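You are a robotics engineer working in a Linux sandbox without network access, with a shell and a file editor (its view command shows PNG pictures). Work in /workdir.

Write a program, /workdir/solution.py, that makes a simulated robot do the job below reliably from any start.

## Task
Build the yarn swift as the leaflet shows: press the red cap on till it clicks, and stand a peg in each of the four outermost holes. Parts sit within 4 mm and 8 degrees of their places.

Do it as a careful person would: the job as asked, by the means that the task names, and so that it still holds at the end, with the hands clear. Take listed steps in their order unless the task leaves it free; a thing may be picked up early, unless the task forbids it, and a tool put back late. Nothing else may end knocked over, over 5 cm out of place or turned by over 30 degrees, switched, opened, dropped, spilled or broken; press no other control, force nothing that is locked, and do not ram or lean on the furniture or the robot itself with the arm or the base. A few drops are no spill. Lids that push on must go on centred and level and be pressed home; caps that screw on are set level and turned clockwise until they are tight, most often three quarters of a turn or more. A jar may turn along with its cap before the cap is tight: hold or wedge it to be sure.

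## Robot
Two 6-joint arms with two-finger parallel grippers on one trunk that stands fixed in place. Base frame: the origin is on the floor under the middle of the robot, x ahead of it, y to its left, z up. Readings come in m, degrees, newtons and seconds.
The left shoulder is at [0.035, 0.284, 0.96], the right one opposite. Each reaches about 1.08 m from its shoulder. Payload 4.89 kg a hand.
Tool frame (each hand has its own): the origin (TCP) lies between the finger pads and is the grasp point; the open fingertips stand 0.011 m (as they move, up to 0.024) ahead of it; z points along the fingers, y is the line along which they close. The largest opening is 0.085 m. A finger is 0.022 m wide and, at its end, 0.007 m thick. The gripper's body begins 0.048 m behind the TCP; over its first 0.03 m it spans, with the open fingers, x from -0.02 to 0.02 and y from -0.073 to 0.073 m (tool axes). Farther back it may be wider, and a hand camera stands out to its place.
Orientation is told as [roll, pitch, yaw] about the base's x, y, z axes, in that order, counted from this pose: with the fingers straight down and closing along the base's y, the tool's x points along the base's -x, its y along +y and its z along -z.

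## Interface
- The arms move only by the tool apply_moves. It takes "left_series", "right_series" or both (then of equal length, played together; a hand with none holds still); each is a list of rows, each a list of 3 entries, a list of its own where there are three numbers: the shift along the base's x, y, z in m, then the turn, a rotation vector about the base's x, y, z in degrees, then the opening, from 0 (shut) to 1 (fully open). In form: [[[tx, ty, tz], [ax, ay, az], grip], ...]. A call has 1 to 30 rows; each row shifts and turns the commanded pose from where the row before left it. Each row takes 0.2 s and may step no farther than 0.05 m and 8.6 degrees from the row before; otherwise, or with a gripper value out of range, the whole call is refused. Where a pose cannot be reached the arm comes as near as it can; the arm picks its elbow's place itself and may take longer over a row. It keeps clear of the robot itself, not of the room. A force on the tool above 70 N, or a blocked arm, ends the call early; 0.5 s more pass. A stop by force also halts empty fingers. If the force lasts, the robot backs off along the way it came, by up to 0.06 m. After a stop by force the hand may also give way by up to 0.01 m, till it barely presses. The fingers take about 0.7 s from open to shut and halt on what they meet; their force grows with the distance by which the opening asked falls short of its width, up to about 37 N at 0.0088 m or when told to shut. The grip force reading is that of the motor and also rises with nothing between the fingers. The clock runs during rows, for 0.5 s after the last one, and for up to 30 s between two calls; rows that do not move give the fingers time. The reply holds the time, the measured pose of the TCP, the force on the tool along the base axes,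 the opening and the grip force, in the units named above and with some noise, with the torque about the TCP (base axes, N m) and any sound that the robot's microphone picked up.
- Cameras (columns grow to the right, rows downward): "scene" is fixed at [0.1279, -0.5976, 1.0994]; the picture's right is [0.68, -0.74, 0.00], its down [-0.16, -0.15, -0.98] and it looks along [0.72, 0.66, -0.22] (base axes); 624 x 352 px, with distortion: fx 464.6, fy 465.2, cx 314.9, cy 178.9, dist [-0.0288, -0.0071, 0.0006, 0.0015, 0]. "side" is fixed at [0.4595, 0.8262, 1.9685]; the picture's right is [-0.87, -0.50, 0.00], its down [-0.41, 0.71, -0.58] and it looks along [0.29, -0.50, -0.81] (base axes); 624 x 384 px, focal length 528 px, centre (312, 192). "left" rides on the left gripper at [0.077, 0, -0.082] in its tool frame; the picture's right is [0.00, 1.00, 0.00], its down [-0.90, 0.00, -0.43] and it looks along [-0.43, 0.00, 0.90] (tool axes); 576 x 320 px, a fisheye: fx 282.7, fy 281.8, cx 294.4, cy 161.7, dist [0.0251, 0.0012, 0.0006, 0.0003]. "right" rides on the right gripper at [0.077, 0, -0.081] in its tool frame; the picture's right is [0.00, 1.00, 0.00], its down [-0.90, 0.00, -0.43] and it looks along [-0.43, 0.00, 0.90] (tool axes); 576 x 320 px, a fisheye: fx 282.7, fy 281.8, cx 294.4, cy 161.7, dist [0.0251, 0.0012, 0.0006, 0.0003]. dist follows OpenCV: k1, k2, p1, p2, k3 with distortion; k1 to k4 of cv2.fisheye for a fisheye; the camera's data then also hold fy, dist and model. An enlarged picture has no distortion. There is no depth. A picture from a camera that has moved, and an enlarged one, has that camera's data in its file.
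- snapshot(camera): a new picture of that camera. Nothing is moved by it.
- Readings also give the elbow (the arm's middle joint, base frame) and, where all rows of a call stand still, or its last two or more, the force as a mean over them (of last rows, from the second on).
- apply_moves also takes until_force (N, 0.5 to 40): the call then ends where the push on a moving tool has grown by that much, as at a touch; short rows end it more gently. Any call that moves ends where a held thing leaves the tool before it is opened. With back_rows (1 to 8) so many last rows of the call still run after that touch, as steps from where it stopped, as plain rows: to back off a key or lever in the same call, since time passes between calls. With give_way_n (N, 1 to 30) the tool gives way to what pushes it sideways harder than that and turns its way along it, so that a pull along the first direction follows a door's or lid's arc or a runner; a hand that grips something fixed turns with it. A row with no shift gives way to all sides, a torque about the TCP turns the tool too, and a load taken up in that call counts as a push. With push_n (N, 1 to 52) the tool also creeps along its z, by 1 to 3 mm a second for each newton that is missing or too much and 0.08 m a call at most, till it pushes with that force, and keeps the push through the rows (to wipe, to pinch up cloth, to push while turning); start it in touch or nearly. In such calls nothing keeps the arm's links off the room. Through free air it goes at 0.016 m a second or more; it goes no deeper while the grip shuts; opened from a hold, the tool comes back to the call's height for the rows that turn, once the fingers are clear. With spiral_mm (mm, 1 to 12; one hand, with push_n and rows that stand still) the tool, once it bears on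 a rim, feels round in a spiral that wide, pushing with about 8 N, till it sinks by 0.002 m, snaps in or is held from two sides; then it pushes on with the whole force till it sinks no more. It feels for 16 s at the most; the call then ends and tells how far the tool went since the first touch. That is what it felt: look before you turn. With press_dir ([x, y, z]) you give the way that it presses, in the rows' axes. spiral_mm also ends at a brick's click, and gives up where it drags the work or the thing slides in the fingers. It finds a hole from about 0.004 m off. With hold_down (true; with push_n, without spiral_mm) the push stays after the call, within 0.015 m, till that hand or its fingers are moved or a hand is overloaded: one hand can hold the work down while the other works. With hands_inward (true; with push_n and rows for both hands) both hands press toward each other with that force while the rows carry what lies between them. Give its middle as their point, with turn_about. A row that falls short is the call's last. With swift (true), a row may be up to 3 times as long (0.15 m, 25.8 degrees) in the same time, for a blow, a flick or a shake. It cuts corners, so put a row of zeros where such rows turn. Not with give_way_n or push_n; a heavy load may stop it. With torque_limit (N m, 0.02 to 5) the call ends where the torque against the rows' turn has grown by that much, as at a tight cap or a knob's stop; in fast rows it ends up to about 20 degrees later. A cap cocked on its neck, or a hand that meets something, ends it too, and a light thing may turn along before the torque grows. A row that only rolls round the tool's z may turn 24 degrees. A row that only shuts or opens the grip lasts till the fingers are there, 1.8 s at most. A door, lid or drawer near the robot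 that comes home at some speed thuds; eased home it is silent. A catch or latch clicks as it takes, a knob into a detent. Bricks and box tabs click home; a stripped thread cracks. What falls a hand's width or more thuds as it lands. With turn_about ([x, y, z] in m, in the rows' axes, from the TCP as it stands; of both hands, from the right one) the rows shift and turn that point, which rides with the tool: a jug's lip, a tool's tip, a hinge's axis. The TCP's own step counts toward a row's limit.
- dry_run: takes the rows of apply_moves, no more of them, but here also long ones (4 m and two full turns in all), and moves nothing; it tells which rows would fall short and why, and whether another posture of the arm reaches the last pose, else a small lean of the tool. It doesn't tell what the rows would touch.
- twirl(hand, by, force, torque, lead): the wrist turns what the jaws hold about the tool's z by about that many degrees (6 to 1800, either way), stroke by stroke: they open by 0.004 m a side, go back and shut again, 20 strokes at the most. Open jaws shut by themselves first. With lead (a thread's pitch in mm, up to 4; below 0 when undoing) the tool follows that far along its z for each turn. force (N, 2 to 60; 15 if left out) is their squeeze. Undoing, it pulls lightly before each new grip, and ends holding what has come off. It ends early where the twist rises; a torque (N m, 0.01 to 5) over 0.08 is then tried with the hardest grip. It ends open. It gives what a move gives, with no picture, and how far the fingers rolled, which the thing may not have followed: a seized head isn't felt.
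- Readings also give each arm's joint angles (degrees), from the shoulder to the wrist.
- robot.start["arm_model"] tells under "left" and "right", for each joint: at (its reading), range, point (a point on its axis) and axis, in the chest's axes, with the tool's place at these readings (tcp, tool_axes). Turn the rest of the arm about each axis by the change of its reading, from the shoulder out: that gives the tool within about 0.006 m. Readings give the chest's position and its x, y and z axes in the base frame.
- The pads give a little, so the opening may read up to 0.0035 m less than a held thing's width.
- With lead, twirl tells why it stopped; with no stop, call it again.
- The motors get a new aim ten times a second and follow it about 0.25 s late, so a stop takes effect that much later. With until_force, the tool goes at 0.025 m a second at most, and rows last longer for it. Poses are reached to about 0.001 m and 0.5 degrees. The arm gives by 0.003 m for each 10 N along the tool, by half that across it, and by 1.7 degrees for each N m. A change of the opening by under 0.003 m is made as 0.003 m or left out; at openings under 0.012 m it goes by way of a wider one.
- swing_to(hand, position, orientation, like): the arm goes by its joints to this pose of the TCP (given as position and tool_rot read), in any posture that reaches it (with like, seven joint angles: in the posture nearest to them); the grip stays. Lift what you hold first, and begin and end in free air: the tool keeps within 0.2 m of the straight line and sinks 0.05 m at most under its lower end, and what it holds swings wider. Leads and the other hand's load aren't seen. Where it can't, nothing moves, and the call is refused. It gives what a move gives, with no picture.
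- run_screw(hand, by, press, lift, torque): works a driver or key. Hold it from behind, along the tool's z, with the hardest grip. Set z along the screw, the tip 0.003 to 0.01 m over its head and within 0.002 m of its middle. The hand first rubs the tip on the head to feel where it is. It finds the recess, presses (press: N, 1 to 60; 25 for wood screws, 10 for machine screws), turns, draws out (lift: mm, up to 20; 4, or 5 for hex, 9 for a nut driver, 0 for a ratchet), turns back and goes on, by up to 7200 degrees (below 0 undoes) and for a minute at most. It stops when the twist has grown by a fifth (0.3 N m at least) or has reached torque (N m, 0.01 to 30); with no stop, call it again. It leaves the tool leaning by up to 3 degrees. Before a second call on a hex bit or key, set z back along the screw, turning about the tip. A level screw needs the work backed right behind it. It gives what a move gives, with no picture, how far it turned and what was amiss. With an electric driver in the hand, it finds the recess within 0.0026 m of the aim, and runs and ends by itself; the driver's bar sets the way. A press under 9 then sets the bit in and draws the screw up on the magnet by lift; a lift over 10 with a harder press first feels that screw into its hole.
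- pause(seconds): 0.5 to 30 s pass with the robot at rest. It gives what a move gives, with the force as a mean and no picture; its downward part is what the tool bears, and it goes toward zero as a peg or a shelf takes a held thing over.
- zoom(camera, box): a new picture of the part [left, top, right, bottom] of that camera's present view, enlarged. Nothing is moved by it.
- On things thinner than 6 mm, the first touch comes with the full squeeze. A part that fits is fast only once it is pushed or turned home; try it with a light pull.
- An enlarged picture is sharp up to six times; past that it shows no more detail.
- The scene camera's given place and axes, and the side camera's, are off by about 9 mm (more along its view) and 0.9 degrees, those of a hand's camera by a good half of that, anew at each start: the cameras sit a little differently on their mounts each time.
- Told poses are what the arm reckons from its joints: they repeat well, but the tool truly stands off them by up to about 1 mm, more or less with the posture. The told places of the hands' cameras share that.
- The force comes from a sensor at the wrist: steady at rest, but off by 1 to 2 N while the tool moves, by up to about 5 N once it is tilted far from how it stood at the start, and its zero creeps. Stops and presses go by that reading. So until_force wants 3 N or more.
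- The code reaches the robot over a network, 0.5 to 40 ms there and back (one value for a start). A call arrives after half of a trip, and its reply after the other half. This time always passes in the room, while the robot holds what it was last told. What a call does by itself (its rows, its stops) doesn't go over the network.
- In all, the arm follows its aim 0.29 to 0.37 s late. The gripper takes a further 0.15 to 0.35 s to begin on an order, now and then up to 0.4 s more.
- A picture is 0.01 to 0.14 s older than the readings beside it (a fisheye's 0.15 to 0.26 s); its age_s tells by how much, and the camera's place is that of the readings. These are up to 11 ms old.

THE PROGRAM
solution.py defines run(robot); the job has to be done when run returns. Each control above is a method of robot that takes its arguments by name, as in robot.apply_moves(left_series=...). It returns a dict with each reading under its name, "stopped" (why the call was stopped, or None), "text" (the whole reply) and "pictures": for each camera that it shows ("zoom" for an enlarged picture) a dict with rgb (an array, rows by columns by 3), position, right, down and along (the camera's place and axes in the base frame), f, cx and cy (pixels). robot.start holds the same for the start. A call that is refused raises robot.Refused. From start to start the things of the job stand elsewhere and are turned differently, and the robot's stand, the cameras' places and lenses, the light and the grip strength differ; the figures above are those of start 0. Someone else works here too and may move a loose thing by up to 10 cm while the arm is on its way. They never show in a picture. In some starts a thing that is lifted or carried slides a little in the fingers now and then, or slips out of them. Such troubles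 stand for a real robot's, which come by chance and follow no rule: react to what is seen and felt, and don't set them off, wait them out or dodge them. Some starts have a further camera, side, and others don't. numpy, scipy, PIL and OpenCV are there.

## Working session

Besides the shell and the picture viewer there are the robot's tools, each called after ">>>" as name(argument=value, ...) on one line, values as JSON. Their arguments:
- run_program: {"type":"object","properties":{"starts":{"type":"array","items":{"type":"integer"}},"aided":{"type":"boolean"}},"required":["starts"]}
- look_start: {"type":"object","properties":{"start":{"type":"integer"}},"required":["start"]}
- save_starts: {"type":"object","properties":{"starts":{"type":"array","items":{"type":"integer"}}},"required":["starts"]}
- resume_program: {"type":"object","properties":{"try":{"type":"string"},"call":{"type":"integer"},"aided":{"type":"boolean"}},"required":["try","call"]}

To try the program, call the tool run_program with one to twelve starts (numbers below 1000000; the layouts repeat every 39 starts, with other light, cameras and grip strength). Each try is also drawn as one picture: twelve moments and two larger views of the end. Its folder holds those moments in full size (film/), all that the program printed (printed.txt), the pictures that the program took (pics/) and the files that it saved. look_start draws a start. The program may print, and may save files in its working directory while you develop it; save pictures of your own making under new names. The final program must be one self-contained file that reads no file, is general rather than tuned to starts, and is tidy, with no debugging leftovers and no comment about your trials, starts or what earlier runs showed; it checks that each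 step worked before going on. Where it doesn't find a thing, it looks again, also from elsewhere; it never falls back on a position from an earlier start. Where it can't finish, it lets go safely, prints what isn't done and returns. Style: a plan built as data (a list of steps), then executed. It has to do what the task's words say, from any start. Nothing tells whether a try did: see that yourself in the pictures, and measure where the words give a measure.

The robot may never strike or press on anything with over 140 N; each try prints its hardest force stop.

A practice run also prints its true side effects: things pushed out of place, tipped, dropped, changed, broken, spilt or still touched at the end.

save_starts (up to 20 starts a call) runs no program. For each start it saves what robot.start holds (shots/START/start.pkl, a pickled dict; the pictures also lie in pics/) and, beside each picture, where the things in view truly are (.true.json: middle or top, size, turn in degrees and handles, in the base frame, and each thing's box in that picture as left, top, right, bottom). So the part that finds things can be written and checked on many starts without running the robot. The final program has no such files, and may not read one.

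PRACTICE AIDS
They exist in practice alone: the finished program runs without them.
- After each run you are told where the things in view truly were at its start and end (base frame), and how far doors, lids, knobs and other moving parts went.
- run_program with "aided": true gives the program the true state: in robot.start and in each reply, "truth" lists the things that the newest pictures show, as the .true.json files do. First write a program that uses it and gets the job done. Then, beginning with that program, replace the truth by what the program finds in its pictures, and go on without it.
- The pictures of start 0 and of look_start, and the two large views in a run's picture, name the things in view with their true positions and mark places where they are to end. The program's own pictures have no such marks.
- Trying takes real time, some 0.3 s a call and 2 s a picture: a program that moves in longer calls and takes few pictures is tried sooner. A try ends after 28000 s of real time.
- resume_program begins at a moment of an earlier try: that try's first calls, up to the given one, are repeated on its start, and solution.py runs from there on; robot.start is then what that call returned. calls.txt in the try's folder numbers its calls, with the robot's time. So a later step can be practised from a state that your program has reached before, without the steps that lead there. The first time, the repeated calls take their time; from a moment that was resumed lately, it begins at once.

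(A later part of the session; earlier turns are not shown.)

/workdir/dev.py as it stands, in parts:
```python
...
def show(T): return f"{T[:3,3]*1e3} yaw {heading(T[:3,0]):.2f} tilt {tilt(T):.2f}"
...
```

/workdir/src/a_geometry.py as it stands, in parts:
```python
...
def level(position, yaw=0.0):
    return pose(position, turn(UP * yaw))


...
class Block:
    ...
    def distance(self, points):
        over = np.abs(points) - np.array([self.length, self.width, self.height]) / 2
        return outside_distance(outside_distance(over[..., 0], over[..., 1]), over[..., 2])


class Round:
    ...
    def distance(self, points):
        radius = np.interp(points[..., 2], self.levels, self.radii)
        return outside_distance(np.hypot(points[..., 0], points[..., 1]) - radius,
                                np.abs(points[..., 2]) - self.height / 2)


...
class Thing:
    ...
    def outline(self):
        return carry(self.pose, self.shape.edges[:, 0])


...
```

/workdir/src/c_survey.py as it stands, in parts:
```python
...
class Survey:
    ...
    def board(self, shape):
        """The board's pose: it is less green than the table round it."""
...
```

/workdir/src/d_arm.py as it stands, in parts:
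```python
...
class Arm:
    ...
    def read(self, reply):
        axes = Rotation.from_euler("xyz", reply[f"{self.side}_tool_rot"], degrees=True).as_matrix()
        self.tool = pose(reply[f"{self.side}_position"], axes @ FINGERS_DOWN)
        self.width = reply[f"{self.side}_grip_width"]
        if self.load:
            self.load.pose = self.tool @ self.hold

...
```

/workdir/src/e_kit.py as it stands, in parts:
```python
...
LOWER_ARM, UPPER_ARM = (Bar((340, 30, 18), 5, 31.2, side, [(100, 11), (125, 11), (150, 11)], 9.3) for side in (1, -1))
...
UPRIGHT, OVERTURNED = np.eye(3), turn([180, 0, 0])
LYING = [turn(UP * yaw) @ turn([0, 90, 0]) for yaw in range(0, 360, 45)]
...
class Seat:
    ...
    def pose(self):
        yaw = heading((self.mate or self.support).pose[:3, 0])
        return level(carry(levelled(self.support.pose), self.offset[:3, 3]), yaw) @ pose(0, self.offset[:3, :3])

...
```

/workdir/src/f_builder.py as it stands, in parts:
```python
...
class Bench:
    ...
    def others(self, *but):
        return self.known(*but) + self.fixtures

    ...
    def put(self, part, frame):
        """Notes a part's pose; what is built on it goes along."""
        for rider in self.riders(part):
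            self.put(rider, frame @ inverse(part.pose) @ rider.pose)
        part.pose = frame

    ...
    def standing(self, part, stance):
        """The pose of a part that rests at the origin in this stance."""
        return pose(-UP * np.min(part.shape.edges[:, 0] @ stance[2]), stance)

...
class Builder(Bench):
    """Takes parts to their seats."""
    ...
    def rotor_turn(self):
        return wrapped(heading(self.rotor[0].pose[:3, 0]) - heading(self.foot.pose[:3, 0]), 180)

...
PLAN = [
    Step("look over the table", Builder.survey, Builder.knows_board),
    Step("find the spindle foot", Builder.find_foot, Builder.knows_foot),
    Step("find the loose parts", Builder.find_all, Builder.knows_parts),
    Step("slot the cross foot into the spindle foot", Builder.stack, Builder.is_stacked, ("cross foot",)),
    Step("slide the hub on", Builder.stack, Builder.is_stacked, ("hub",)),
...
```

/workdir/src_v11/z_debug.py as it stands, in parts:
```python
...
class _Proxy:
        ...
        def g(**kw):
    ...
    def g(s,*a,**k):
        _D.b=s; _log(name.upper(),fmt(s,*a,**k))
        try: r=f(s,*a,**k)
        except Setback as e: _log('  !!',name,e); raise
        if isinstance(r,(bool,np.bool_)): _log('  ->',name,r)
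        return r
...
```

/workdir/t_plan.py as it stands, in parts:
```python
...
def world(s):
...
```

```bash
cd /workdir && cat > tmp/v.py <<'E'
exec(open('t_plan.py').read().split("if __name__")[0])
im=np.full((900,1500,3),255,'u1'); P=lambda xy:(int(750-xy[1]*1500),int(350-xy[0]*1500))
for s in range(20):
    b=world(s); c=b.foot.pose[:2,3]; row=[]
    for n,col in (('hub',(0,0,255)),('collar',(200,150,0)),('cap',(255,0,0)),('cross foot',(90,50,20))):
        p=b.parts[n]; g=min((o.distance(p.outline()).min(),getattr(o,'name','fixture')) for o in b.others(p)); row.append(f"{n} {g[0]*1e3:.0f} {g[1]}")
        h=cv2.convexHull(np.array([P(x[:2]-c) for x in p.outline()])); cv2.polylines(im,[h],True,col,1,cv2.LINE_AA)
    print(s,row)
for t in [b.foot,b.board,*b.pegs,*b.rotor,*b.fixtures,Thing(LOWER_ARM,b.foot.pose),Thing(LOWER_ARM,b.foot.pose@level(0,90))]:
    cv2.polylines(im,[cv2.convexHull(np.array([P(x[:2]-c) for x in t.outline()]))],True,(0,0,0),1,cv2.LINE_AA)
cv2.imwrite('tmp/show.png',im[:800,:,::-1])
E
python3 tmp/v.py
```

```text
0 ['hub 17 fixture', 'collar 133 fixture', 'cap 29 fixture', 'cross foot 16 fixture']
1 ['hub 88 collar', 'collar 29 fixture', 'cap 20 fixture', 'cross foot 51 spindle foot']
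2 ['hub 148 spindle foot', 'collar 61 fixture', 'cap 88 fixture', 'cross foot -1 fixture']
3 ['hub 13 fixture', 'collar 32 fixture', 'cap 99 hub', 'cross foot -0 fixture']
4 ['hub 11 fixture', 'collar 95 spindle foot', 'cap 35 spindle foot', 'cross foot 16 fixture']
5 ['hub 135 fixture', 'collar 50 fixture', 'cap 23 fixture', 'cross foot 57 spindle foot']
6 ['hub 36 fixture', 'collar 30 fixture', 'cap 91 collar', 'cross foot 46 spindle foot']
7 ['hub 127 collar', 'collar 125 fixture', 'cap 57 fixture', 'cross foot 2 fixture']
8 ['hub 31 fixture', 'collar 121 cap', 'cap 23 fixture', 'cross foot 35 fixture']
9 ['hub 92 collar', 'collar 92 hub', 'cap 45 fixture', 'cross foot 30 spindle foot']
10 ['hub 23 fixture', 'collar 58 hub', 'cap 75 fixture', 'cross foot 30 fixture']
11 ['hub 19 fixture', 'collar 33 cap', 'cap 33 collar', 'cross foot 50 fixture']
12 ['hub 22 fixture', 'collar 56 fixture', 'cap 64 fixture', 'cross foot 16 fixture']
13 ['hub 50 fixture', 'collar 12 fixture', 'cap 53 fixture', 'cross foot 36 spindle foot']
14 ['hub 10 fixture', 'collar 18 fixture', 'cap 104 fixture', 'cross foot 2 fixture']
15 ['hub 113 collar', 'collar 56 cap', 'cap 36 fixture', 'cross foot 51 fixture']
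16 ['hub 39 collar', 'collar 39 hub', 'cap 37 fixture', 'cross foot 28 spindle foot']
17 ['hub 90 cap', 'collar 71 fixture', 'cap 18 fixture', 'cross foot 28 spindle foot']
18 ['hub 69 fixture', 'collar 39 fixture', 'cap 84 fixture', 'cross foot 37 fixture']
19 ['hub 26 fixture', 'collar 123 fixture', 'cap 171 fixture', 'cross foot 16 fixture']
```

View /workdir/tmp/show.png

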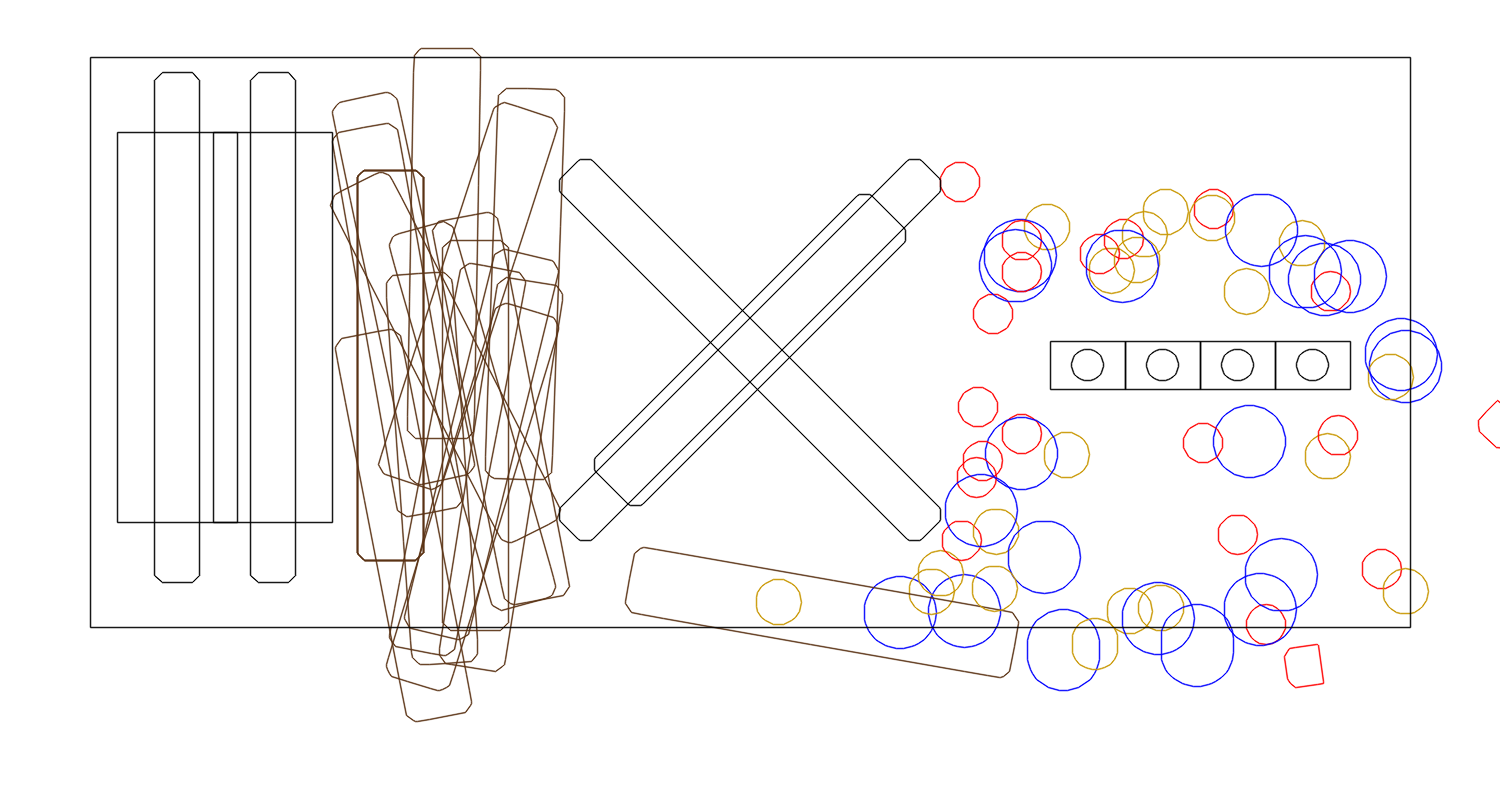

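```bash
cd /workdir && cat > t_map.py <<'E'
exec(open('t_plan.py').read().split("if __name__")[0])
import io,contextlib,copy as cp
Builder.transfer=fake; Builder.lose=lambda s,p:None
def swing(self,angle):
    self.put(self.rotor[0],self.rotor[0].pose@level(0,angle-self.rotor_turn())); self.note='r'
Builder.swing_rotor=swing
name,stance=sys.argv[1:3]; rng=np.random.default_rng(0)
for s in map(int,sys.argv[3:]):
    b=world(s); b.t=time.time(); steps=[st for st in PLAN[3:-3] if st.action is not Builder.press_cap]
    idx=[i for i,st in enumerate(steps) if st.details==((name,) if name!='peg' else (4,))][0]
    with contextlib.redirect_stdout(io.StringIO()):
        for st in steps[:idx]:
            for _ in range(4):
                if not st.is_done(b,*st.details): st.action(b,*st.details)
    part=b.parts[name] if name!='peg' else [p for p in b.pegs if not p.seat][0]; st=steps[idx]
    keep={p:(p.pose,p.seat) for p in b.parts.values()}; S=dict(over=OVERTURNED,lying=LYING[0],up=UPRIGHT)[stance]
    print(name,stance,s,b.foot.pose[:2,3])
    for x in np.arange(.15,-.23,-.03):
        row=''
        for y in np.arange(0,-.5,-.025):
            for p,(a,c) in keep.items(): p.pose,p.seat=a,c
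            xy=b.foot.pose[:2,3]+(x,y); on=b.board.distance(np.r_[xy,.745][None])[0]<0
            P=level((*xy,.749 if on else .741),rng.uniform(-180,180))@b.standing(part,S)
            if min(o.distance(Thing(part.shape,P).outline()).min() for o in b.others(part))<.006: row+=' .'; continue
            part.pose=P; n=0; b.note=''
            try:
                with contextlib.redirect_stdout(io.StringIO()):
                    while not st.is_done(b,*st.details) and n<7: st.action(b,*st.details); n+=1
                row+=(b.note or ' ')+(str(n) if n<7 else 'L')
            except Setback: row+=' X'
        print(f"{x:5.2f}",row,flush=True)
E
export OMP_NUM_THREADS=1; (python3 t_map.py cap up 0 12; python3 t_map.py hub up 0) > tmp/a.txt 2>&1 & (python3 t_map.py collar up 0 12; python3 t_map.py hub up 12) > tmp/b.txt 2>&1; wait; paste tmp/a.txt tmp/b.txt | grep -v Warn
```

```text
cap up 0 [0.89 0.1 ]	collar up 0 [0.89 0.1 ]
 0.15  1 1 X X X X 1 1 1 1 1 1 1 1 1 1 1 1 1 1	 0.15  1 1 X X X X 1 1 1 1 1 1 1 1 1 1 1 1 1 1
 0.12  1 1 X . X X 1 1 1 1 1 1 1 1 1 1 1 1 1 1	 0.12  1 X X . X X 1 1 1 1 1 1 1 1 1 1 1 1 1 1
 0.09  X X . . . X 1 1 1 1 1 1 1 1 1 1 1 1 1 1	 0.09  X X . . . X 1 1 1 1 1 1 1 1 1 1 1 1 1 1
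 0.06  X . . . . 1 1 1 1 1 1 1 1 1 1 1 1 1 1 1	 0.06  . . . . . 1 1 1 1 1 1 1 1 1 1 1 1 1 1 1
 0.03  . . . . 1 1 1 1 2 2 2 2 2 2 2 2 1 1 1 1	 0.03  . . . . 1 1 . . 2 2 2 2 2 2 2 2 1 1 1 1
 0.00  . . . 1 1 1 1 1 . . . . . . . . . 1 1 1	 0.00  . . . 1 1 1 . . . . . . . . . . . 1 1 1
-0.03  . . . . 1 1 1 1 . . . . . . . . . 1 1 1	-0.03  . . . . 1 1 1 1 . . . . . . . . . 1 1 1
-0.06  X . . . . 1 1 1 1 1 1 1 1 1 1 1 1 1 1 1	-0.06  . . . . . 1 1 1 1 1 1 1 1 1 1 1 1 1 1 1
-0.09  1 1 . . . X 1 1 1 1 1 1 1 1 1 1 1 1 1 1	-0.09  1 1 . . . X 1 1 1 1 1 1 1 1 1 1 1 1 1 1
-0.12  1 1 1 . X 1 1 1 1 1 1 1 1 1 1 1 1 1 1 1	-0.12  1 1 1 . X 1 1 1 1 1 1 1 1 1 1 1 1 1 1 1
-0.15  1 1 1 1 1 1 1 1 1 1 1 1 1 1 1 1 1 1 1 1	-0.15  1 1 1 1 1 1 1 1 1 1 1 1 1 1 1 1 1 1 1 1
-0.18  1 1 1 1 1 1 1 1 1 1 1 1 1 1 1 1 1 1 1 1	-0.18  1 1 1 1 1 1 1 1 1 1 1 1 1 1 1 1 1 1 1 1
-0.21  1 1 1 1 1 1 1 1 1 1 1 1 1 1 1 1 1 1 1 1	-0.21  1 1 1 1 1 1 1 1 1 1 1 1 1 1 1 1 1 1 1 1
cap up 12 [ 0.83 -0.06]	collar up 12 [ 0.83 -0.06]
 0.15  1 1 1 1 X X 1 1 1 1 1 1 1 1 1 1 1 1 1 1	 0.15  1 1 1 1 X 1 1 1 1 1 1 1 1 1 1 1 1 1 1 1
 0.12  1 1 1 . X X 1 1 1 1 1 1 1 1 1 1 1 1 1 1	 0.12  1 1 1 . X X 1 1 1 1 1 1 1 1 1 1 1 1 1 1
 0.09  X X . . . X 1 1 1 1 1 1 1 1 1 1 1 1 1 1	 0.09  X X . . . X 1 1 1 1 1 1 1 1 1 1 1 1 1 1
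 0.06  X . . . . 1 1 1 1 1 1 1 1 1 1 1 1 1 1 1	 0.06  . . . . . 1 1 1 1 1 1 1 1 1 1 1 1 1 1 1
 0.03  . . . . 1 1 1 1 1 1 1 1 1 1 1 1 1 1 1 1	 0.03  . . . . 1 1 1 1 1 1 1 1 1 1 1 1 1 1 1 1
 0.00  . . . 1 1 1 1 1 . . . . . . . . . 1 1 1	 0.00  . . . 1 1 1 1 1 . . . . . . . . . 1 1 1
-0.03  . . . . 1 1 1 1 . . . . . . . . . 1 1 1	-0.03  . . . . 1 1 1 1 . . . . . . . . . 1 1 1
-0.06  X . . . . 1 1 1 1 1 1 1 1 1 1 1 1 1 1 1	-0.06  . . . . . X . 1 1 1 1 1 1 1 1 1 1 1 1 1
-0.09  1 1 . . . X 1 1 1 1 1 1 1 1 1 1 1 1 1 1	-0.09  1 1 . . . . . . 1 1 1 1 1 1 1 1 1 1 1 1
-0.12  1 1 1 . X 1 1 1 1 1 1 1 1 1 1 1 1 1 1 1	-0.12  1 1 1 . X 1 1 1 1 1 1 1 1 1 1 1 1 1 1 1
-0.15  1 1 1 1 1 1 1 1 1 1 1 1 1 1 1 1 1 1 1 1	-0.15  1 1 1 1 1 1 1 1 1 1 1 1 1 1 1 1 1 1 1 1
-0.18  1 1 1 1 1 1 1 1 1 1 1 1 1 1 1 1 1 1 1 1	-0.18  1 1 1 1 1 1 1 1 1 1 1 1 1 1 1 1 1 1 1 1
-0.21  1 1 1 1 1 1 1 1 1 1 1 1 1 1 1 1 1 1 1 1	-0.21  1 1 1 1 1 1 1 1 1 1 1 1 1 1 1 1 1 1 1 1
hub up 0 [0.89 0.1 ]	hub up 12 [ 0.83 -0.06]
 0.15  1 1 1 1 1 1 1 1 1 1 1 1 1 1 1 1 1 1 1 1	 0.15  1 1 1 1 1 1 1 1 1 1 1 1 1 1 1 1 1 1 1 1
 0.12  1 1 . . . 1 1 1 1 1 1 1 1 1 1 1 1 1 1 1	 0.12  1 1 . . . 1 1 1 1 1 . . 1 1 1 1 1 1 1 1
 0.09  1 . . . . . 1 1 1 1 1 1 1 1 1 1 1 1 1 1	 0.09  1 . . . . . 1 1 1 . . . . 1 1 1 1 1 1 1
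 0.06  . . . . . . . . 1 1 1 1 1 1 1 1 1 1 1 1	 0.06  . . . . . . 1 1 1 . . . . 1 1 1 1 1 1 1
 0.00  . . . 1 1 1 . . . . . . . . . . . . 1 1	 0.03  . . . . . 1 1 1 . . . . . . . . . 1 1 1
-0.03  . . . . . 1 1 . . . . . . . . . . . 1 1	 0.00  . . . 1 1 1 1 . . . . . . . . . . . 1 1
-0.06  . . . . . . 1 1 1 1 1 1 1 1 1 1 1 1 1 1	-0.03  . . . . . 1 1 . . . . . . . . . . . 1 1
-0.09  1 . . . . . 1 1 1 1 1 1 1 1 1 1 1 1 1 1	-0.06  . . . . . . . . 1 1 1 1 1 1 1 1 1 1 1 1
-0.12  1 1 . . . 1 1 1 1 1 1 1 1 1 1 1 1 1 1 1	-0.09  1 . . . . . . . 1 1 1 1 1 1 1 1 1 1 1 1
-0.15  1 1 1 1 1 1 1 1 1 . . . 1 1 1 1 1 1 1 1	-0.12  1 1 . . . 1 . . 1 1 1 1 1 1 1 1 1 1 1 1
-0.18  1 1 1 1 1 1 1 1 1 . . . 1 1 1 1 1 1 1 1	-0.15  1 1 1 1 1 1 1 1 1 1 1 1 1 1 1 1 1 1 1 1
-0.21  1 1 1 1 1 1 1 1 1 1 . . 1 1 1 1 1 1 1 1	-0.18  1 1 1 1 1 1 1 1 1 1 1 1 1 1 1 1 1 1 1 1
	-0.21  1 1 1 1 1 1 1 1 1 1 1 1 1 1 1 1 1 1 1 1
```

```bash
cd /workdir && ls && wc -l src/*.py && cat build.py && cat src/a_geometry.py
```

```text
build.py
ctx.sh
dev.py
ed.py
exp_cap.py
explib.py
kin.py
ls_starts.py
mont.py
pics
runs
shots
show.py
solution.py
src
src_v11
start0
t_cal.py
t_cal2.py
t_col.py
t_det.py
t_dims.py
t_dims2.py
t_drop.py
t_fing.py
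t_fing2.py
t_fing3.py
t_fing4.py
t_fing5.py
t_fing6.py
t_fing7.py
t_ik.py
t_leads.py
t_loc.py
t_map.py
t_ortho.py
t_plan.py
t_refit.py
t_rel.py
t_stat.py
t_sup.py
tmp
truth.py
  282 src/a_geometry.py
  250 src/b_vision.py
   92 src/c_survey.py
  174 src/d_arm.py
  104 src/e_kit.py
  697 src/f_builder.py
   75 src/z_debug.py
 1674 total
import glob,sys
fs=sorted(glob.glob('/workdir/src/[a-f]_*.py'))+([] if 'final' in sys.argv else ['/workdir/src/z_debug.py'])
open('/workdir/solution.py','w').write(''.join(open(f).read() for f in fs))
"""Builds the yarn swift: stacks the parts on the spindle, clicks the cap on, stands the pegs.

Every part is found by its colour, measured by fitting its edges in enlarged hand-camera
pictures, measured again in the fingers, and checked once it is in its place.
Lengths are in metres, angles in degrees, poses are 4 x 4 matrices in the base frame.
"""
import re
from collections import Counter
from contextlib import suppress
from copy import copy
from dataclasses import dataclass, field
from functools import lru_cache
from itertools import product
from typing import Callable

import cv2
import numpy as np
from scipy import ndimage
from scipy.spatial.transform import Rotation

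MM = 0.001
UP = np.array([0.0, 0.0, 1.0])
FINGERS_DOWN = np.diag([-1.0, 1.0, -1.0])


# ---------------------------------------------------------------- poses

def pose(position=(0, 0, 0), axes=np.eye(3)):
    result = np.eye(4)
    result[:3, :3], result[:3, 3] = axes, position
    return result


def turn(vector):
    return Rotation.from_rotvec(vector, degrees=True).as_matrix()


def turn_between(start, end):
    return Rotation.from_matrix(end[:3, :3] @ start[:3, :3].T).as_rotvec(degrees=True)


def inverse(frame):
    return pose(-frame[:3, :3].T @ frame[:3, 3], frame[:3, :3].T)


def carry(frame, points):
    return np.asarray(points) @ frame[:3, :3].T + frame[:3, 3]


def raised(frames, height):
    return pose(UP * height) @ frames


def nudged(frame, change, axes=np.eye(3)):
    """The frame shifted (mm) and turned about its origin (degrees) along the given axes."""
    return pose(frame[:3, 3] + axes @ change[:3] * MM, turn(axes @ change[3:]) @ frame[:3, :3])


def change_between(start, end, axes):
    return np.r_[(end - start)[:3, 3] @ axes / MM, turn_between(start, end) @ axes]


def between(start, end, share):
    return pose(start[:3, 3] + share * (end - start)[:3, 3], turn(share * turn_between(start, end)) @ start[:3, :3])


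def level(position, yaw=0.0):
    return pose(position, turn(UP * yaw))


def levelled(frame):
    return level(frame[:3, 3], heading(frame[:3, 0]))


def tool_axes(yaw, lean):
    """Fingers leaning towards the yaw; a positive lean lowers the hand camera."""
    return turn(UP * yaw) @ turn([0, -lean, 0]) @ FINGERS_DOWN


def unit(vectors):
    vectors = np.asarray(vectors, float)
    return vectors / np.maximum(np.linalg.norm(vectors, axis=-1, keepdims=True), 1e-12)


def dot(first, second):
    return np.sum(first * second, -1)


def heading(vector):
    return np.degrees(np.arctan2(vector[1], vector[0]))


def tilt(frame):
    return np.degrees(np.arccos(np.clip(frame[2, 2], -1, 1)))


def wrapped(angle, period=360.0):
    return (angle + period / 2) % period - period / 2


def apart(first, second):
    return np.linalg.norm(first[:3, 3] - second[:3, 3])


def line(start, end, spacing):
    """Evenly spread points between two points, the ends left out."""
    start, end = np.asarray(start, float), np.asarray(end, float)
    count = max(1, int(np.linalg.norm(end - start) / spacing))
    return start + ((np.arange(count) + 0.5) / count)[:, None] * (end - start)


# ---------------------------------------------------------------- shapes

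def edge_rows(points, tangents, first, second):
    """Edge samples: point, tangent and the normals of the two faces that meet there."""
    return np.stack(np.broadcast_arrays(points, unit(tangents), unit(first), unit(second)), 1)


def spokes(count):
    angles = np.arange(count) * 2 * np.pi / count
    return np.stack([np.cos(angles), np.sin(angles), np.zeros(count)], 1)


def hole_rim(centre, radius, normal):
    out = spokes(28)
    return edge_rows(centre + radius * out, np.cross(UP, out), normal, normal)


def prism_edges(corners, bottom, top, spacing):
    corners = np.array([[x, y, 0.0] for x, y in corners])
    sides = np.roll(corners, -1, 0) - corners
    normals = np.cross(sides, UP)
    rows = []
    for corner, side, normal, before in zip(corners, sides, normals, np.roll(normals, 1, 0)):
        along = line(corner, corner + side, spacing)
        rows += [edge_rows(along + top * UP, side, UP, normal),
                 edge_rows(along + bottom * UP, side, -UP, normal),
                 edge_rows(line(corner + bottom * UP, corner + top * UP, spacing), UP, before, normal)]
    return np.concatenate(rows)


def outside_distance(across, along):
    return np.hypot(np.maximum(across, 0), np.maximum(along, 0)) + np.minimum(np.maximum(across, along), 0)


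class Block:
    """A plain box round its origin."""

    def __init__(self, length, width, height):
        self.length, self.width, self.height = length, width, height
        corners = np.array([(1, -1), (1, 1), (-1, 1), (-1, -1)]) * [length / 2, width / 2]
        self.edges = prism_edges(corners, -height / 2, height / 2, 8 * MM)

    def distance(self, points):
        over = np.abs(points) - np.array([self.length, self.width, self.height]) / 2
        return outside_distance(outside_distance(over[..., 0], over[..., 1]), over[..., 2])


class Round:
    """A turned part round its middle; the profile lists (radius, height) in mm from the bottom up."""

    def __init__(self, profile, bores=(0, 0)):
        profile = np.array(profile, float) * MM
        self.height = profile[-1, 1]
        self.radii, self.levels = profile[:, 0], profile[:, 1] - self.height / 2
        self.length = self.width = 2 * self.radii.max()
        out = spokes(60)
        round_about = np.cross(UP, out)
        steps = np.diff(profile, axis=0)
        normals = [-UP] + [rise * out - flare * UP for flare, rise in steps] + [UP]
        rings = [radius * out + height * UP for radius, height in zip(self.radii, self.levels)]
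        rows = []
        for index, ring in enumerate(rings):
            below, above = unit(normals[index]), unit(normals[index + 1])
            if np.sum(np.cross(above, below) * round_about) > 0:
                rows.append(edge_rows(ring, round_about, below, above)[::1 if self.radii[index] > 7 * MM else 3])
        ahead, behind = turn(UP * 3), turn(UP * -3)
        for low, high, normal, step in zip(rings, rings[1:], normals[1:], steps):
            if step[1] > MM:
                for share in line([0], [1], 1.5 * MM / np.hypot(*step)):
                    rows.append(edge_rows(low + share * (high - low), high - low, normal @ ahead, normal @ behind))
        for bore, side in zip(bores, (-1, 1)):
            if bore:
                rows.append(hole_rim(side * UP * self.height / 2, bore * MM / 2, side * UP))
        self.edges = np.concatenate(rows)

    def distance(self, points):
        radius = np.interp(points[..., 2], self.levels, self.radii)
        return outside_distance(np.hypot(points[..., 0], points[..., 1]) - radius,
                                np.abs(points[..., 2]) - self.height / 2)


class Bar:
    """A bar along x with cut corners and a half-lap notch on its top (side 1) or bottom (side -1)."""

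    def __init__(self, size, corner, notch, side, holes=(), bore=0, spindle=None):
        self.length, self.width, self.height = np.array(size) * MM
        self.corner, self.notch, self.side, self.spindle = corner * MM, notch * MM, side, spindle
        x, y, z, n, c = self.length / 2, self.width / 2, self.height / 2, self.notch / 2, self.corner
        end = np.array([(n, -y), (x - c, -y), (x, c - y), (x, y - c), (x - c, y), (n, y)])
        middle = [(n, -y), (n, y), (-n, y), (-n, -y)]
        rows = np.concatenate([prism_edges(end, -z, z, 2.5 * MM), prism_edges(-end, -z, z, 2.5 * MM),
                               prism_edges(middle, *sorted((0, -side * z)), 2.5 * MM)])
        probe = 0.3 * MM * (rows[:, 2] - rows[:, 3])
        rows = [rows[(self.wood(rows[:, 0] + probe) > 0) & (self.wood(rows[:, 0] - probe) > 0)]]
        for face in (UP, -UP):
            for offset, diameter in holes:
                rows += [hole_rim(face * z + [way * offset * MM, 0, 0], diameter * MM / 2, face) for way in (1, -1)]
            if bore:
                rows.append(hole_rim(face * z * (face[2] != side), bore * MM / 2, face))
        if spindle:
            rows.append(spindle.edges + np.array([UP * spindle.height / 2, 0 * UP, 0 * UP, 0 * UP]))
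        self.edges = np.concatenate(rows)

    def waist(self):
        """The same bar with only the edges about its notch."""
        waist = copy(self)
        waist.edges = self.edges[np.abs(self.edges[:, 0, 0]) < self.notch / 2 + MM]
        return waist

    def wood(self, points):
        x, y = np.abs(points[..., 0]) - self.length / 2, np.abs(points[..., 1]) - self.width / 2
        plan = np.maximum(outside_distance(x, y), (x + y + self.corner) / np.sqrt(2))
        notch = np.maximum(np.abs(points[..., 0]) - self.notch / 2, -self.side * points[..., 2])
        return np.maximum(outside_distance(plan, np.abs(points[..., 2]) - self.height / 2), -notch)

    def distance(self, points):
        if not self.spindle:
            return self.wood(points)
        return np.minimum(self.wood(points), self.spindle.distance(points - UP * self.spindle.height / 2))


@dataclass(eq=False)
class Thing:
    shape: object
    pose: np.ndarray = None

    def distance(self, points):
        return self.shape.distance(carry(inverse(self.pose), points))

    def outline(self):
        return carry(self.pose, self.shape.edges[:, 0])


def fingertip_reach(width):
    """How far the fingertips stand ahead of the TCP at this opening."""
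    return np.sqrt(0.0571 ** 2 - (width / 2 - 0.0049) ** 2) - 0.0320


class Pads:
    """The edges of the wide open fingertips that the hand's own camera sees, in the tool frame."""

    def __init__(self):
        strokes = np.array([[(-10.6, 42.65, -20), (-10.6, 42.65, 6)], [(-8, 42.65, 10.7), (7, 42.65, 10.7)],
                            [(11, 44.3, -24), (11, 44.3, 6)], [(11, 49.45, -24), (11, 49.45, -3)],
                            [(11, 45, -26.5), (11, 48.5, -26.5)]]) * MM
        self.edges = np.concatenate([edge_rows(line(start, end, 0.7 * MM), end - start, (1, 0, -1), (1, 0, -1))
                                     for start, end in np.r_[strokes, strokes * (1, -1, 1)]])

    def distance(self, points):
        return np.ones(points.shape[:-1])


PADS = Pads()


@lru_cache
def gripper_balls(width):
    """The gripper as rows of (x, y, z, radius) in its tool frame."""
    gap, tip = width / 2 / MM, fingertip_reach(width) / MM
    finger = [(x, gap + 3.5, tip - z, 3.5) for x in (-7.5, -2.5, 2.5, 7.5) for z in np.arange(3.5, 35, 6)]
    finger += [(x, gap + y, tip, 0) for x in (-11, 11) for y in (0, 7)]
    finger += [(x, gap + 9, tip - z, 4.5) for x in (-5, 5) for z in (10, 18, 26, 34)]
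    finger += [(x, y, z, 7.5) for x in (-6, 6)
               for y, z in np.linspace((gap + 22, tip - 48), (56.5 + gap / 8, -62 - gap * 0.58), 6)]
    finger += [(x, y, z, 6) for x in (-13, 0, 13) for y, z in np.linspace((gap + 7, tip - 42), (13, -77), 6)]
    finger += [(0, 8, -59, 11), (0, 16, -72, 16), (0, 25, -85, 18)]
    balls = finger + [(x, -y, z, r) for x, y, z, r in finger]
    balls += [(x, y, -108, 8) for x, y, _ in 30 * spokes(14)]
    balls += [(0, 0, z, 42) for z in (-142, -175, -208, -242)]
    balls += [(80, 0, -99, 21), (55, 0, -113, 9), (-42, 0, -95, 19), (-42, 0, -110, 19)]
    return np.array(balls) * MM
```

```bash
cd /workdir && cat src/e_kit.py src/d_arm.py
```

```text
# ---------------------------------------------------------------- the kit

SPINDLE = Round([(4, 0), (4, 90), (2.5, 92)])
SPINDLE_FOOT = Bar((260, 44, 28), 5, 45.2, 1, spindle=SPINDLE)
CROSS_FOOT = Bar((260, 44, 28), 5, 45.2, -1, bore=9.4)
LOWER_ARM, UPPER_ARM = (Bar((340, 30, 18), 5, 31.2, side, [(100, 11), (125, 11), (150, 11)], 9.3) for side in (1, -1))
HUB = Round([(24, 0), (24, 30)], (9, 9))
COLLAR = Round([(15, 0), (15, 16)], (9, 9))
CAP = Round([(13, 0), (13, 19), (8, 22.9), (5, 23)], (9, 0))
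PEG = Round([(3.5, 0), (5, 2), (5, 16), (8, 16), (8, 88), (10.5, 94), (10.5, 99), (6, 104)])
TENON, OUTER_HOLE = 16 * MM, 150 * MM
BOARD = Block(0.38, 0.88, 0.008)
USUAL_BOARD_HEIGHT = 0.75

# For each part on the spindle: how high over the spindle foot it is let go (mm), its turn, and the part it crosses.
STACK = {"cross foot": (0, 90, None), "hub": (29, 0, None), "lower arm": (53, 0, None),
         "upper arm": (53, 90, "lower arm"), "collar": (70, 0, None), "cap": (94, 0, None)}

UPRIGHT, OVERTURNED = np.eye(3), turn([180, 0, 0])
LYING = [turn(UP * yaw) @ turn([0, 90, 0]) for yaw in range(0, 360, 45)]


@dataclass(eq=False)
class Part(Thing):
    name: str = ""
    colour: str = ""
    span: float = 0.0       # its width between the fingers
    holds: tuple = ()       # the points (x, z in mm) at which it may be gripped
    stances: tuple = ([UPRIGHT],)   # the ways in which it can lie, in groups that look alike from above
    twin: Bar = None        # a shape that differs from its own only at the middle
    seat: "Seat" = None     # its place in the swift, once it sits there

    def symmetries(self):
        """The turns of the part that leave it looking the same."""
        if isinstance(self.shape, Bar):
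            return np.array([level(0, 0), level(0, 180)])
        sides = (UPRIGHT, OVERTURNED) if np.ptp(self.shape.radii) == 0 else (UPRIGHT,)
        return np.array([level(0, yaw) @ pose(0, side) for yaw in range(0, 360, 15) for side in sides])

    def grips(self):
        """Tool poses in the part's frame, and costs that grow with a small pad contact or a long lever."""
        tip, balls = fingertip_reach(self.span), gripper_balls(self.span)
        pad = np.stack(np.meshgrid(np.arange(-11, 12) * MM, self.span / 2, tip - np.arange(37) * MM), -1).reshape(-1, 3)
        tools, costs = [], []
        for (x, z), lean, bite in product(self.holds, LEANS, range(-2, 17, 2)):
            axes = tool_axes(0, lean)
            tool = pose(np.array([x, 0, z]) * MM + (bite * MM - tip) * axes[:, 2], axes)
            contact = pad[self.shape.distance(carry(tool, pad)) < 0.15 * MM]
            body = carry(tool, balls[:, :3]) + np.array([-5, 0, 5])[:, None, None] * UP * MM
            if len(contact) > 15 and np.min(self.shape.distance(body) - balls[:, 3]) > -0.2 * MM:
                tools.append(tool)
                costs.append(12 * MM / np.linalg.norm(contact.std(0)) + np.hypot(x, z) / 20)
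        return np.array(tools), np.array(costs)


LEANS = (-150, -135, -120, -60, -50, -40, -30, -15, 0, 10, 15, 20, 25, 30, 35, 40, 45, 50, 60, 75, 90, 120, 135, 150)


def kit():
    """The parts, in the order in which they are looked for."""
    along_bar = [(-offset, 0) for offset in (45, 55, 70, 85)]
    parts = [Part(SPINDLE_FOOT, None, "spindle foot", "dark wood", 44 * MM, twin=CROSS_FOOT),
             Part(CROSS_FOOT, None, "cross foot", "dark wood", 44 * MM, along_bar, twin=SPINDLE_FOOT),
             Part(LOWER_ARM, None, "lower arm", "light wood", 30 * MM, along_bar, twin=UPPER_ARM),
             Part(UPPER_ARM, None, "upper arm", "light wood", 30 * MM, along_bar, twin=LOWER_ARM),
             *(Part(PEG, None, f"peg {number}", "dark wood", 16 * MM, [(0, -12), (0, 0), (0, 12)],
                    ([UPRIGHT], LYING[::4])) for number in (1, 2, 3, 4)),
             Part(HUB, None, "hub", "white", 48 * MM, [(0, 0), (0, 6)], ([UPRIGHT, *LYING[:4]],)),
             Part(COLLAR, None, "collar", "brass", 30 * MM, [(0, 0), (0, 3)], ([UPRIGHT, *LYING[:4]],)),
             Part(CAP, None, "cap", "red", 26 * MM, [(0, -2), (0, 2)], ([UPRIGHT, OVERTURNED, *LYING],))]
    return {part.name: part for part in parts}


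@dataclass
class Seat:
    """A place for a part: an offset from its support, entered from above over this depth."""
    support: Thing
    offset: np.ndarray
    depth: float = 0.0
    mate: Thing = None      # a part whose heading it has to follow instead of the support's

    @property
    def pose(self):
        yaw = heading((self.mate or self.support).pose[:3, 0])
        return level(carry(levelled(self.support.pose), self.offset[:3, 3]), yaw) @ pose(0, self.offset[:3, :3])

    def holds(self, part):
        """Whether the part sits here."""
        if part.pose is None or apart(part.pose, self.pose) > 8 * MM or (part.pose - self.pose)[2, 3] > 3.5 * MM:
            return False
        turns = np.linalg.norm([turn_between(self.pose @ twist, part.pose) for twist in part.symmetries()], axis=1)
        return turns.min() < (5 if isinstance(part.shape, Bar) else 9)


@dataclass
class Way:
    """How a part is taken to a seat; the grasp is the tool's pose in the part's frame."""
    cost: float = np.inf
    arm: Arm = None
    part: Part = None
    seat: Seat = None
    grasp: np.ndarray = None


# ---------------------------------------------------------------- the arms

FULL_OPENING = 0.085


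class Setback(Exception):
    """A step did not go as planned."""


class OutOfSight(Setback):
    """The hand cannot get to a place from which to look."""


def straight(start, goal, step):
    """Poses along the straight way to the goal, at most a step and 7 degrees apart."""
    count = int(np.ceil(max(apart(start, goal) / step, np.linalg.norm(turn_between(start, goal)) / 7, 1)))
    return [between(start, goal, share) for share in np.arange(1, count + 1) / count]


class Arm:
    """One arm with its gripper and camera. `load` is the part it holds, `hold` that part's pose in the tool."""

    def __init__(self, robot, side, sounds):
        self.robot, self.side, self.sounds = robot, side, sounds
        model = robot.start["arm_model"][side]
        base, shoulder, _, elbow, wrist, bend, _ = np.array(model["point"])
        _, across, _, _, _, link, along = np.array(model["axis"])
        self.base = pose(base + robot.start["chest position"])
        self.mirror = np.diag([1, -np.sign(base[1]), 1, 1])
        self.upper = np.linalg.norm(np.cross(elbow - shoulder, across))
        self.fore = np.linalg.norm(np.cross(wrist - elbow, across))
        self.offset = abs((bend - base) @ across)
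        self.link, self.hand = np.abs(np.array([link, along]) @ (model["tcp"] - bend))
        self.home = self.on_own_side((0.5, 0.5, 1.08), 0)
        self.load, self.hold, self.grip = None, None, 1.0
        self.read(robot.start)
        self.aim = self.tool
        self.lens, self.mount = robot.start["pictures"][side], np.eye(4)
        self.camera = inverse(self.tool) @ told_frame(self.lens)

    def on_own_side(self, position, lean):
        return pose(np.array(position) * [1, np.sign(self.base[1, 3]), 1], tool_axes(0, lean))

    def joints(self, tools):
        """Swing, shoulder, elbow, wrist link, bend and roll angles (radians); out of reach the elbow stays bent."""
        local = self.mirror @ inverse(self.base) @ tools @ self.mirror
        thumb, along = local[..., :3, 0], local[..., :3, 2]
        x, y, _ = np.moveaxis(wrist := local[..., :3, 3] - self.hand * along, -1, 0)
        swing = np.arctan2(y, x) - np.arcsin(np.minimum(self.offset / np.hypot(x, y), 1))
        ahead = np.stack([np.cos(swing), np.sin(swing), 0 * swing], -1)
        side = np.cross(UP, ahead)
        link = unit(np.cross(along, side))
        out, high = dot(wrist - self.link * link, ahead), dot(wrist - self.link * link, UP)
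        stretch = (out ** 2 + high ** 2 - self.upper ** 2 - self.fore ** 2) / (2 * self.upper * self.fore)
        elbow = np.arccos(np.clip(stretch, -1, 0.99))
        shoulder = np.arctan2(out, high) - np.arctan2(self.fore * np.sin(elbow), self.upper + self.fore * np.cos(elbow))
        return np.stack([swing, shoulder, elbow, np.arctan2(dot(link, ahead), link[..., 2]),
                         np.arccos(np.clip(dot(along, side), -1, 1)),
                         np.arctan2(-dot(thumb, np.cross(along, link)), -dot(thumb, link))], -1)

    def chain(self, joints):
        """The tool poses at these angles, and the three points of the wrist."""
        swing, shoulder, elbow, pitch, bend, roll = np.moveaxis(joints, -1, 0)[..., None]
        ahead = np.concatenate([np.cos(swing), np.sin(swing), 0 * swing], -1)
        side = np.cross(UP, ahead)
        upper, fore, link = (np.sin(angle) * ahead + np.cos(angle) * UP for angle in (shoulder, shoulder + elbow, pitch))
        along = np.cos(bend) * side + np.sin(bend) * np.cross(side, link)
        thumb = -np.cos(roll) * link - np.sin(roll) * np.cross(along, link)
        points = np.cumsum([self.upper * upper + self.fore * fore, self.offset * side, self.link * link,
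                            self.hand * along], 0)
        tools = np.tile(np.eye(4), (*joints.shape[:-1], 1, 1))
        tools[..., :3, :] = np.stack([thumb, np.cross(along, thumb), along, points[3]], -1)
        wrist = carry(self.base @ self.mirror, np.moveaxis(points[:3], 0, -2))
        return self.base @ self.mirror @ tools @ self.mirror, wrist

    def strain(self, tools):
        """Zero for tool poses that the arm takes with ease, infinite for those it cannot take."""
        _, _, elbow, pitch, bend, roll = np.moveaxis(np.degrees(self.joints(tools)), -1, 0)
        margin = np.min([elbow - 12, 60 - np.abs(bend - 90), 168 - np.abs(roll), 65 - np.abs(pitch - 85)], 0)
        return np.where(margin > 0, (np.maximum(25 - margin, 0) / 12) ** 2, np.inf)

    def gaps(self, tools, things, width=None):
        """The room between each thing and the hand at each tool pose: as it is now, or empty at the given width."""
        balls = gripper_balls(round(width or self.width, 3))
        if self.load and not width:
            points = carry(self.hold, self.load.shape.edges[::5, 0])
            balls = np.r_[balls, np.c_[points, np.zeros(len(points))]]
        centres = balls[:, :3] @ tools[:, :3, :3].transpose(0, 2, 1) + tools[:, None, :3, 3]
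        centres = np.concatenate([centres, self.chain(self.joints(tools))[1]], 1)
        radii = np.r_[balls[:, 3], [0.06] * 3]
        return np.stack([(thing.distance(centres) - radii).min(1) for thing in things], 1)

    def route(self, goal, height, direct):
        """Tool poses up to the height, across and down to the goal, by the joints or with the TCP going straight."""
        corners = np.array([self.aim, *(raised(end, max(0, height - end[2, 3])) for end in (self.aim, goal)), goal])
        legs = []
        for ends in zip(corners, corners[1:]):
            start, end = self.joints(np.array(ends))
            legs.append(self.chain(np.linspace(start, end, 2 + int(np.abs(end - start).sum() / 0.03)))[0])
            if direct:
                legs[-1][:, :3, 3] = np.linspace(ends[0][:3, 3], ends[1][:3, 3], len(legs[-1]))
        return np.concatenate(legs)

    def listen(self, reply):
        self.sounds += re.findall(r"heard: (.*)", reply["text"])
        return reply

    def read(self, reply):
        axes = Rotation.from_euler("xyz", reply[f"{self.side}_tool_rot"], degrees=True).as_matrix()
        self.tool = pose(reply[f"{self.side}_position"], axes @ FINGERS_DOWN)
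        self.width = reply[f"{self.side}_grip_width"]
        if self.load:
            self.load.pose = self.tool @ self.hold

    def follow(self, tools, **options):
        """Moves through the tool poses; tells whether a touch ended the move. `aim` is the pose last commanded."""
        for first in range(0, len(tools), 30):
            steps = list(zip([self.aim, *tools[first:]], tools[first:first + 30]))
            rows = [[(after - before)[:3, 3].tolist(), turn_between(before, after).tolist(), self.grip]
                    for before, after in steps]
            reply = self.listen(self.robot.apply_moves(**{f"{self.side}_series": rows}, **options))
            self.read(reply)
            self.aim = steps[-1][1]
            if reply["stopped"]:
                passed = (between(*step, share) for step in steps for share in np.linspace(0, 1, 9))
                self.aim = min(passed, key=lambda tool: apart(tool, self.tool))
            adrift = "push_n" in options or apart(self.aim, self.tool) > 3 * MM
            self.aim = between(self.aim, self.tool, 1 if adrift else 0 if options else 0.25)
            if self.load and self.width < self.load.span - 6 * MM:
                raise Setback(f"the {self.load.name} left the fingers")
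            if reply["stopped"]:
                if "as much as was asked" not in reply["stopped"] and "push_n" not in options:
                    raise Setback(reply["stopped"])
                return True
        return False

    def move(self, goal, step=0.03, **options):
        return self.follow(straight(self.aim, goal, step), **options)

    def rise(self, height):
        """Goes straight up, gently at first."""
        start = raised(self.aim, min(height, 0.02))
        self.follow([*straight(self.aim, start, 0.007), *straight(start, raised(self.aim, height), 0.02)])

    def open_to(self, width):
        grip = float(np.clip(width / FULL_OPENING, 0, 1))
        if grip != self.grip:
            self.grip = grip
            self.follow([self.aim])

    def state(self, tool):
        """What a camera's view depends on: its mount, the tool's pose, the opening and the load."""
        return self.mount, tool, round(self.width, 3), self.load and Thing(self.load.shape, tool @ self.hold)

    def sight(self, tool):
        return Sight(self.lens, tool @ self.camera, *self.state(tool))

    def overview(self):
        reply = self.listen(self.robot.snapshot(camera=self.side))
        return View(reply["pictures"][self.side], *self.state(self.tool))

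    def close_up(self, points, margin):
        """An enlarged picture of these points with a margin round them."""
        sight = self.sight(self.tool)
        pixels = sight.pixels(points)
        low, high = np.clip([pixels.min(0), pixels.max(0)], 0, sight.size)
        half = np.max(high - low) / 2 + margin / MM * sight.pixels_per_mm(points.mean(0))
        half = np.minimum(max(half, 48), sight.size / 2)
        centre = np.clip((low + high) / 2, half, sight.size - half)
        box = np.r_[centre - half, centre + half].astype(int).tolist()
        reply = self.listen(self.robot.zoom(camera=self.side, box=box))
        return View(reply["pictures"]["zoom"], *self.state(self.tool))
```

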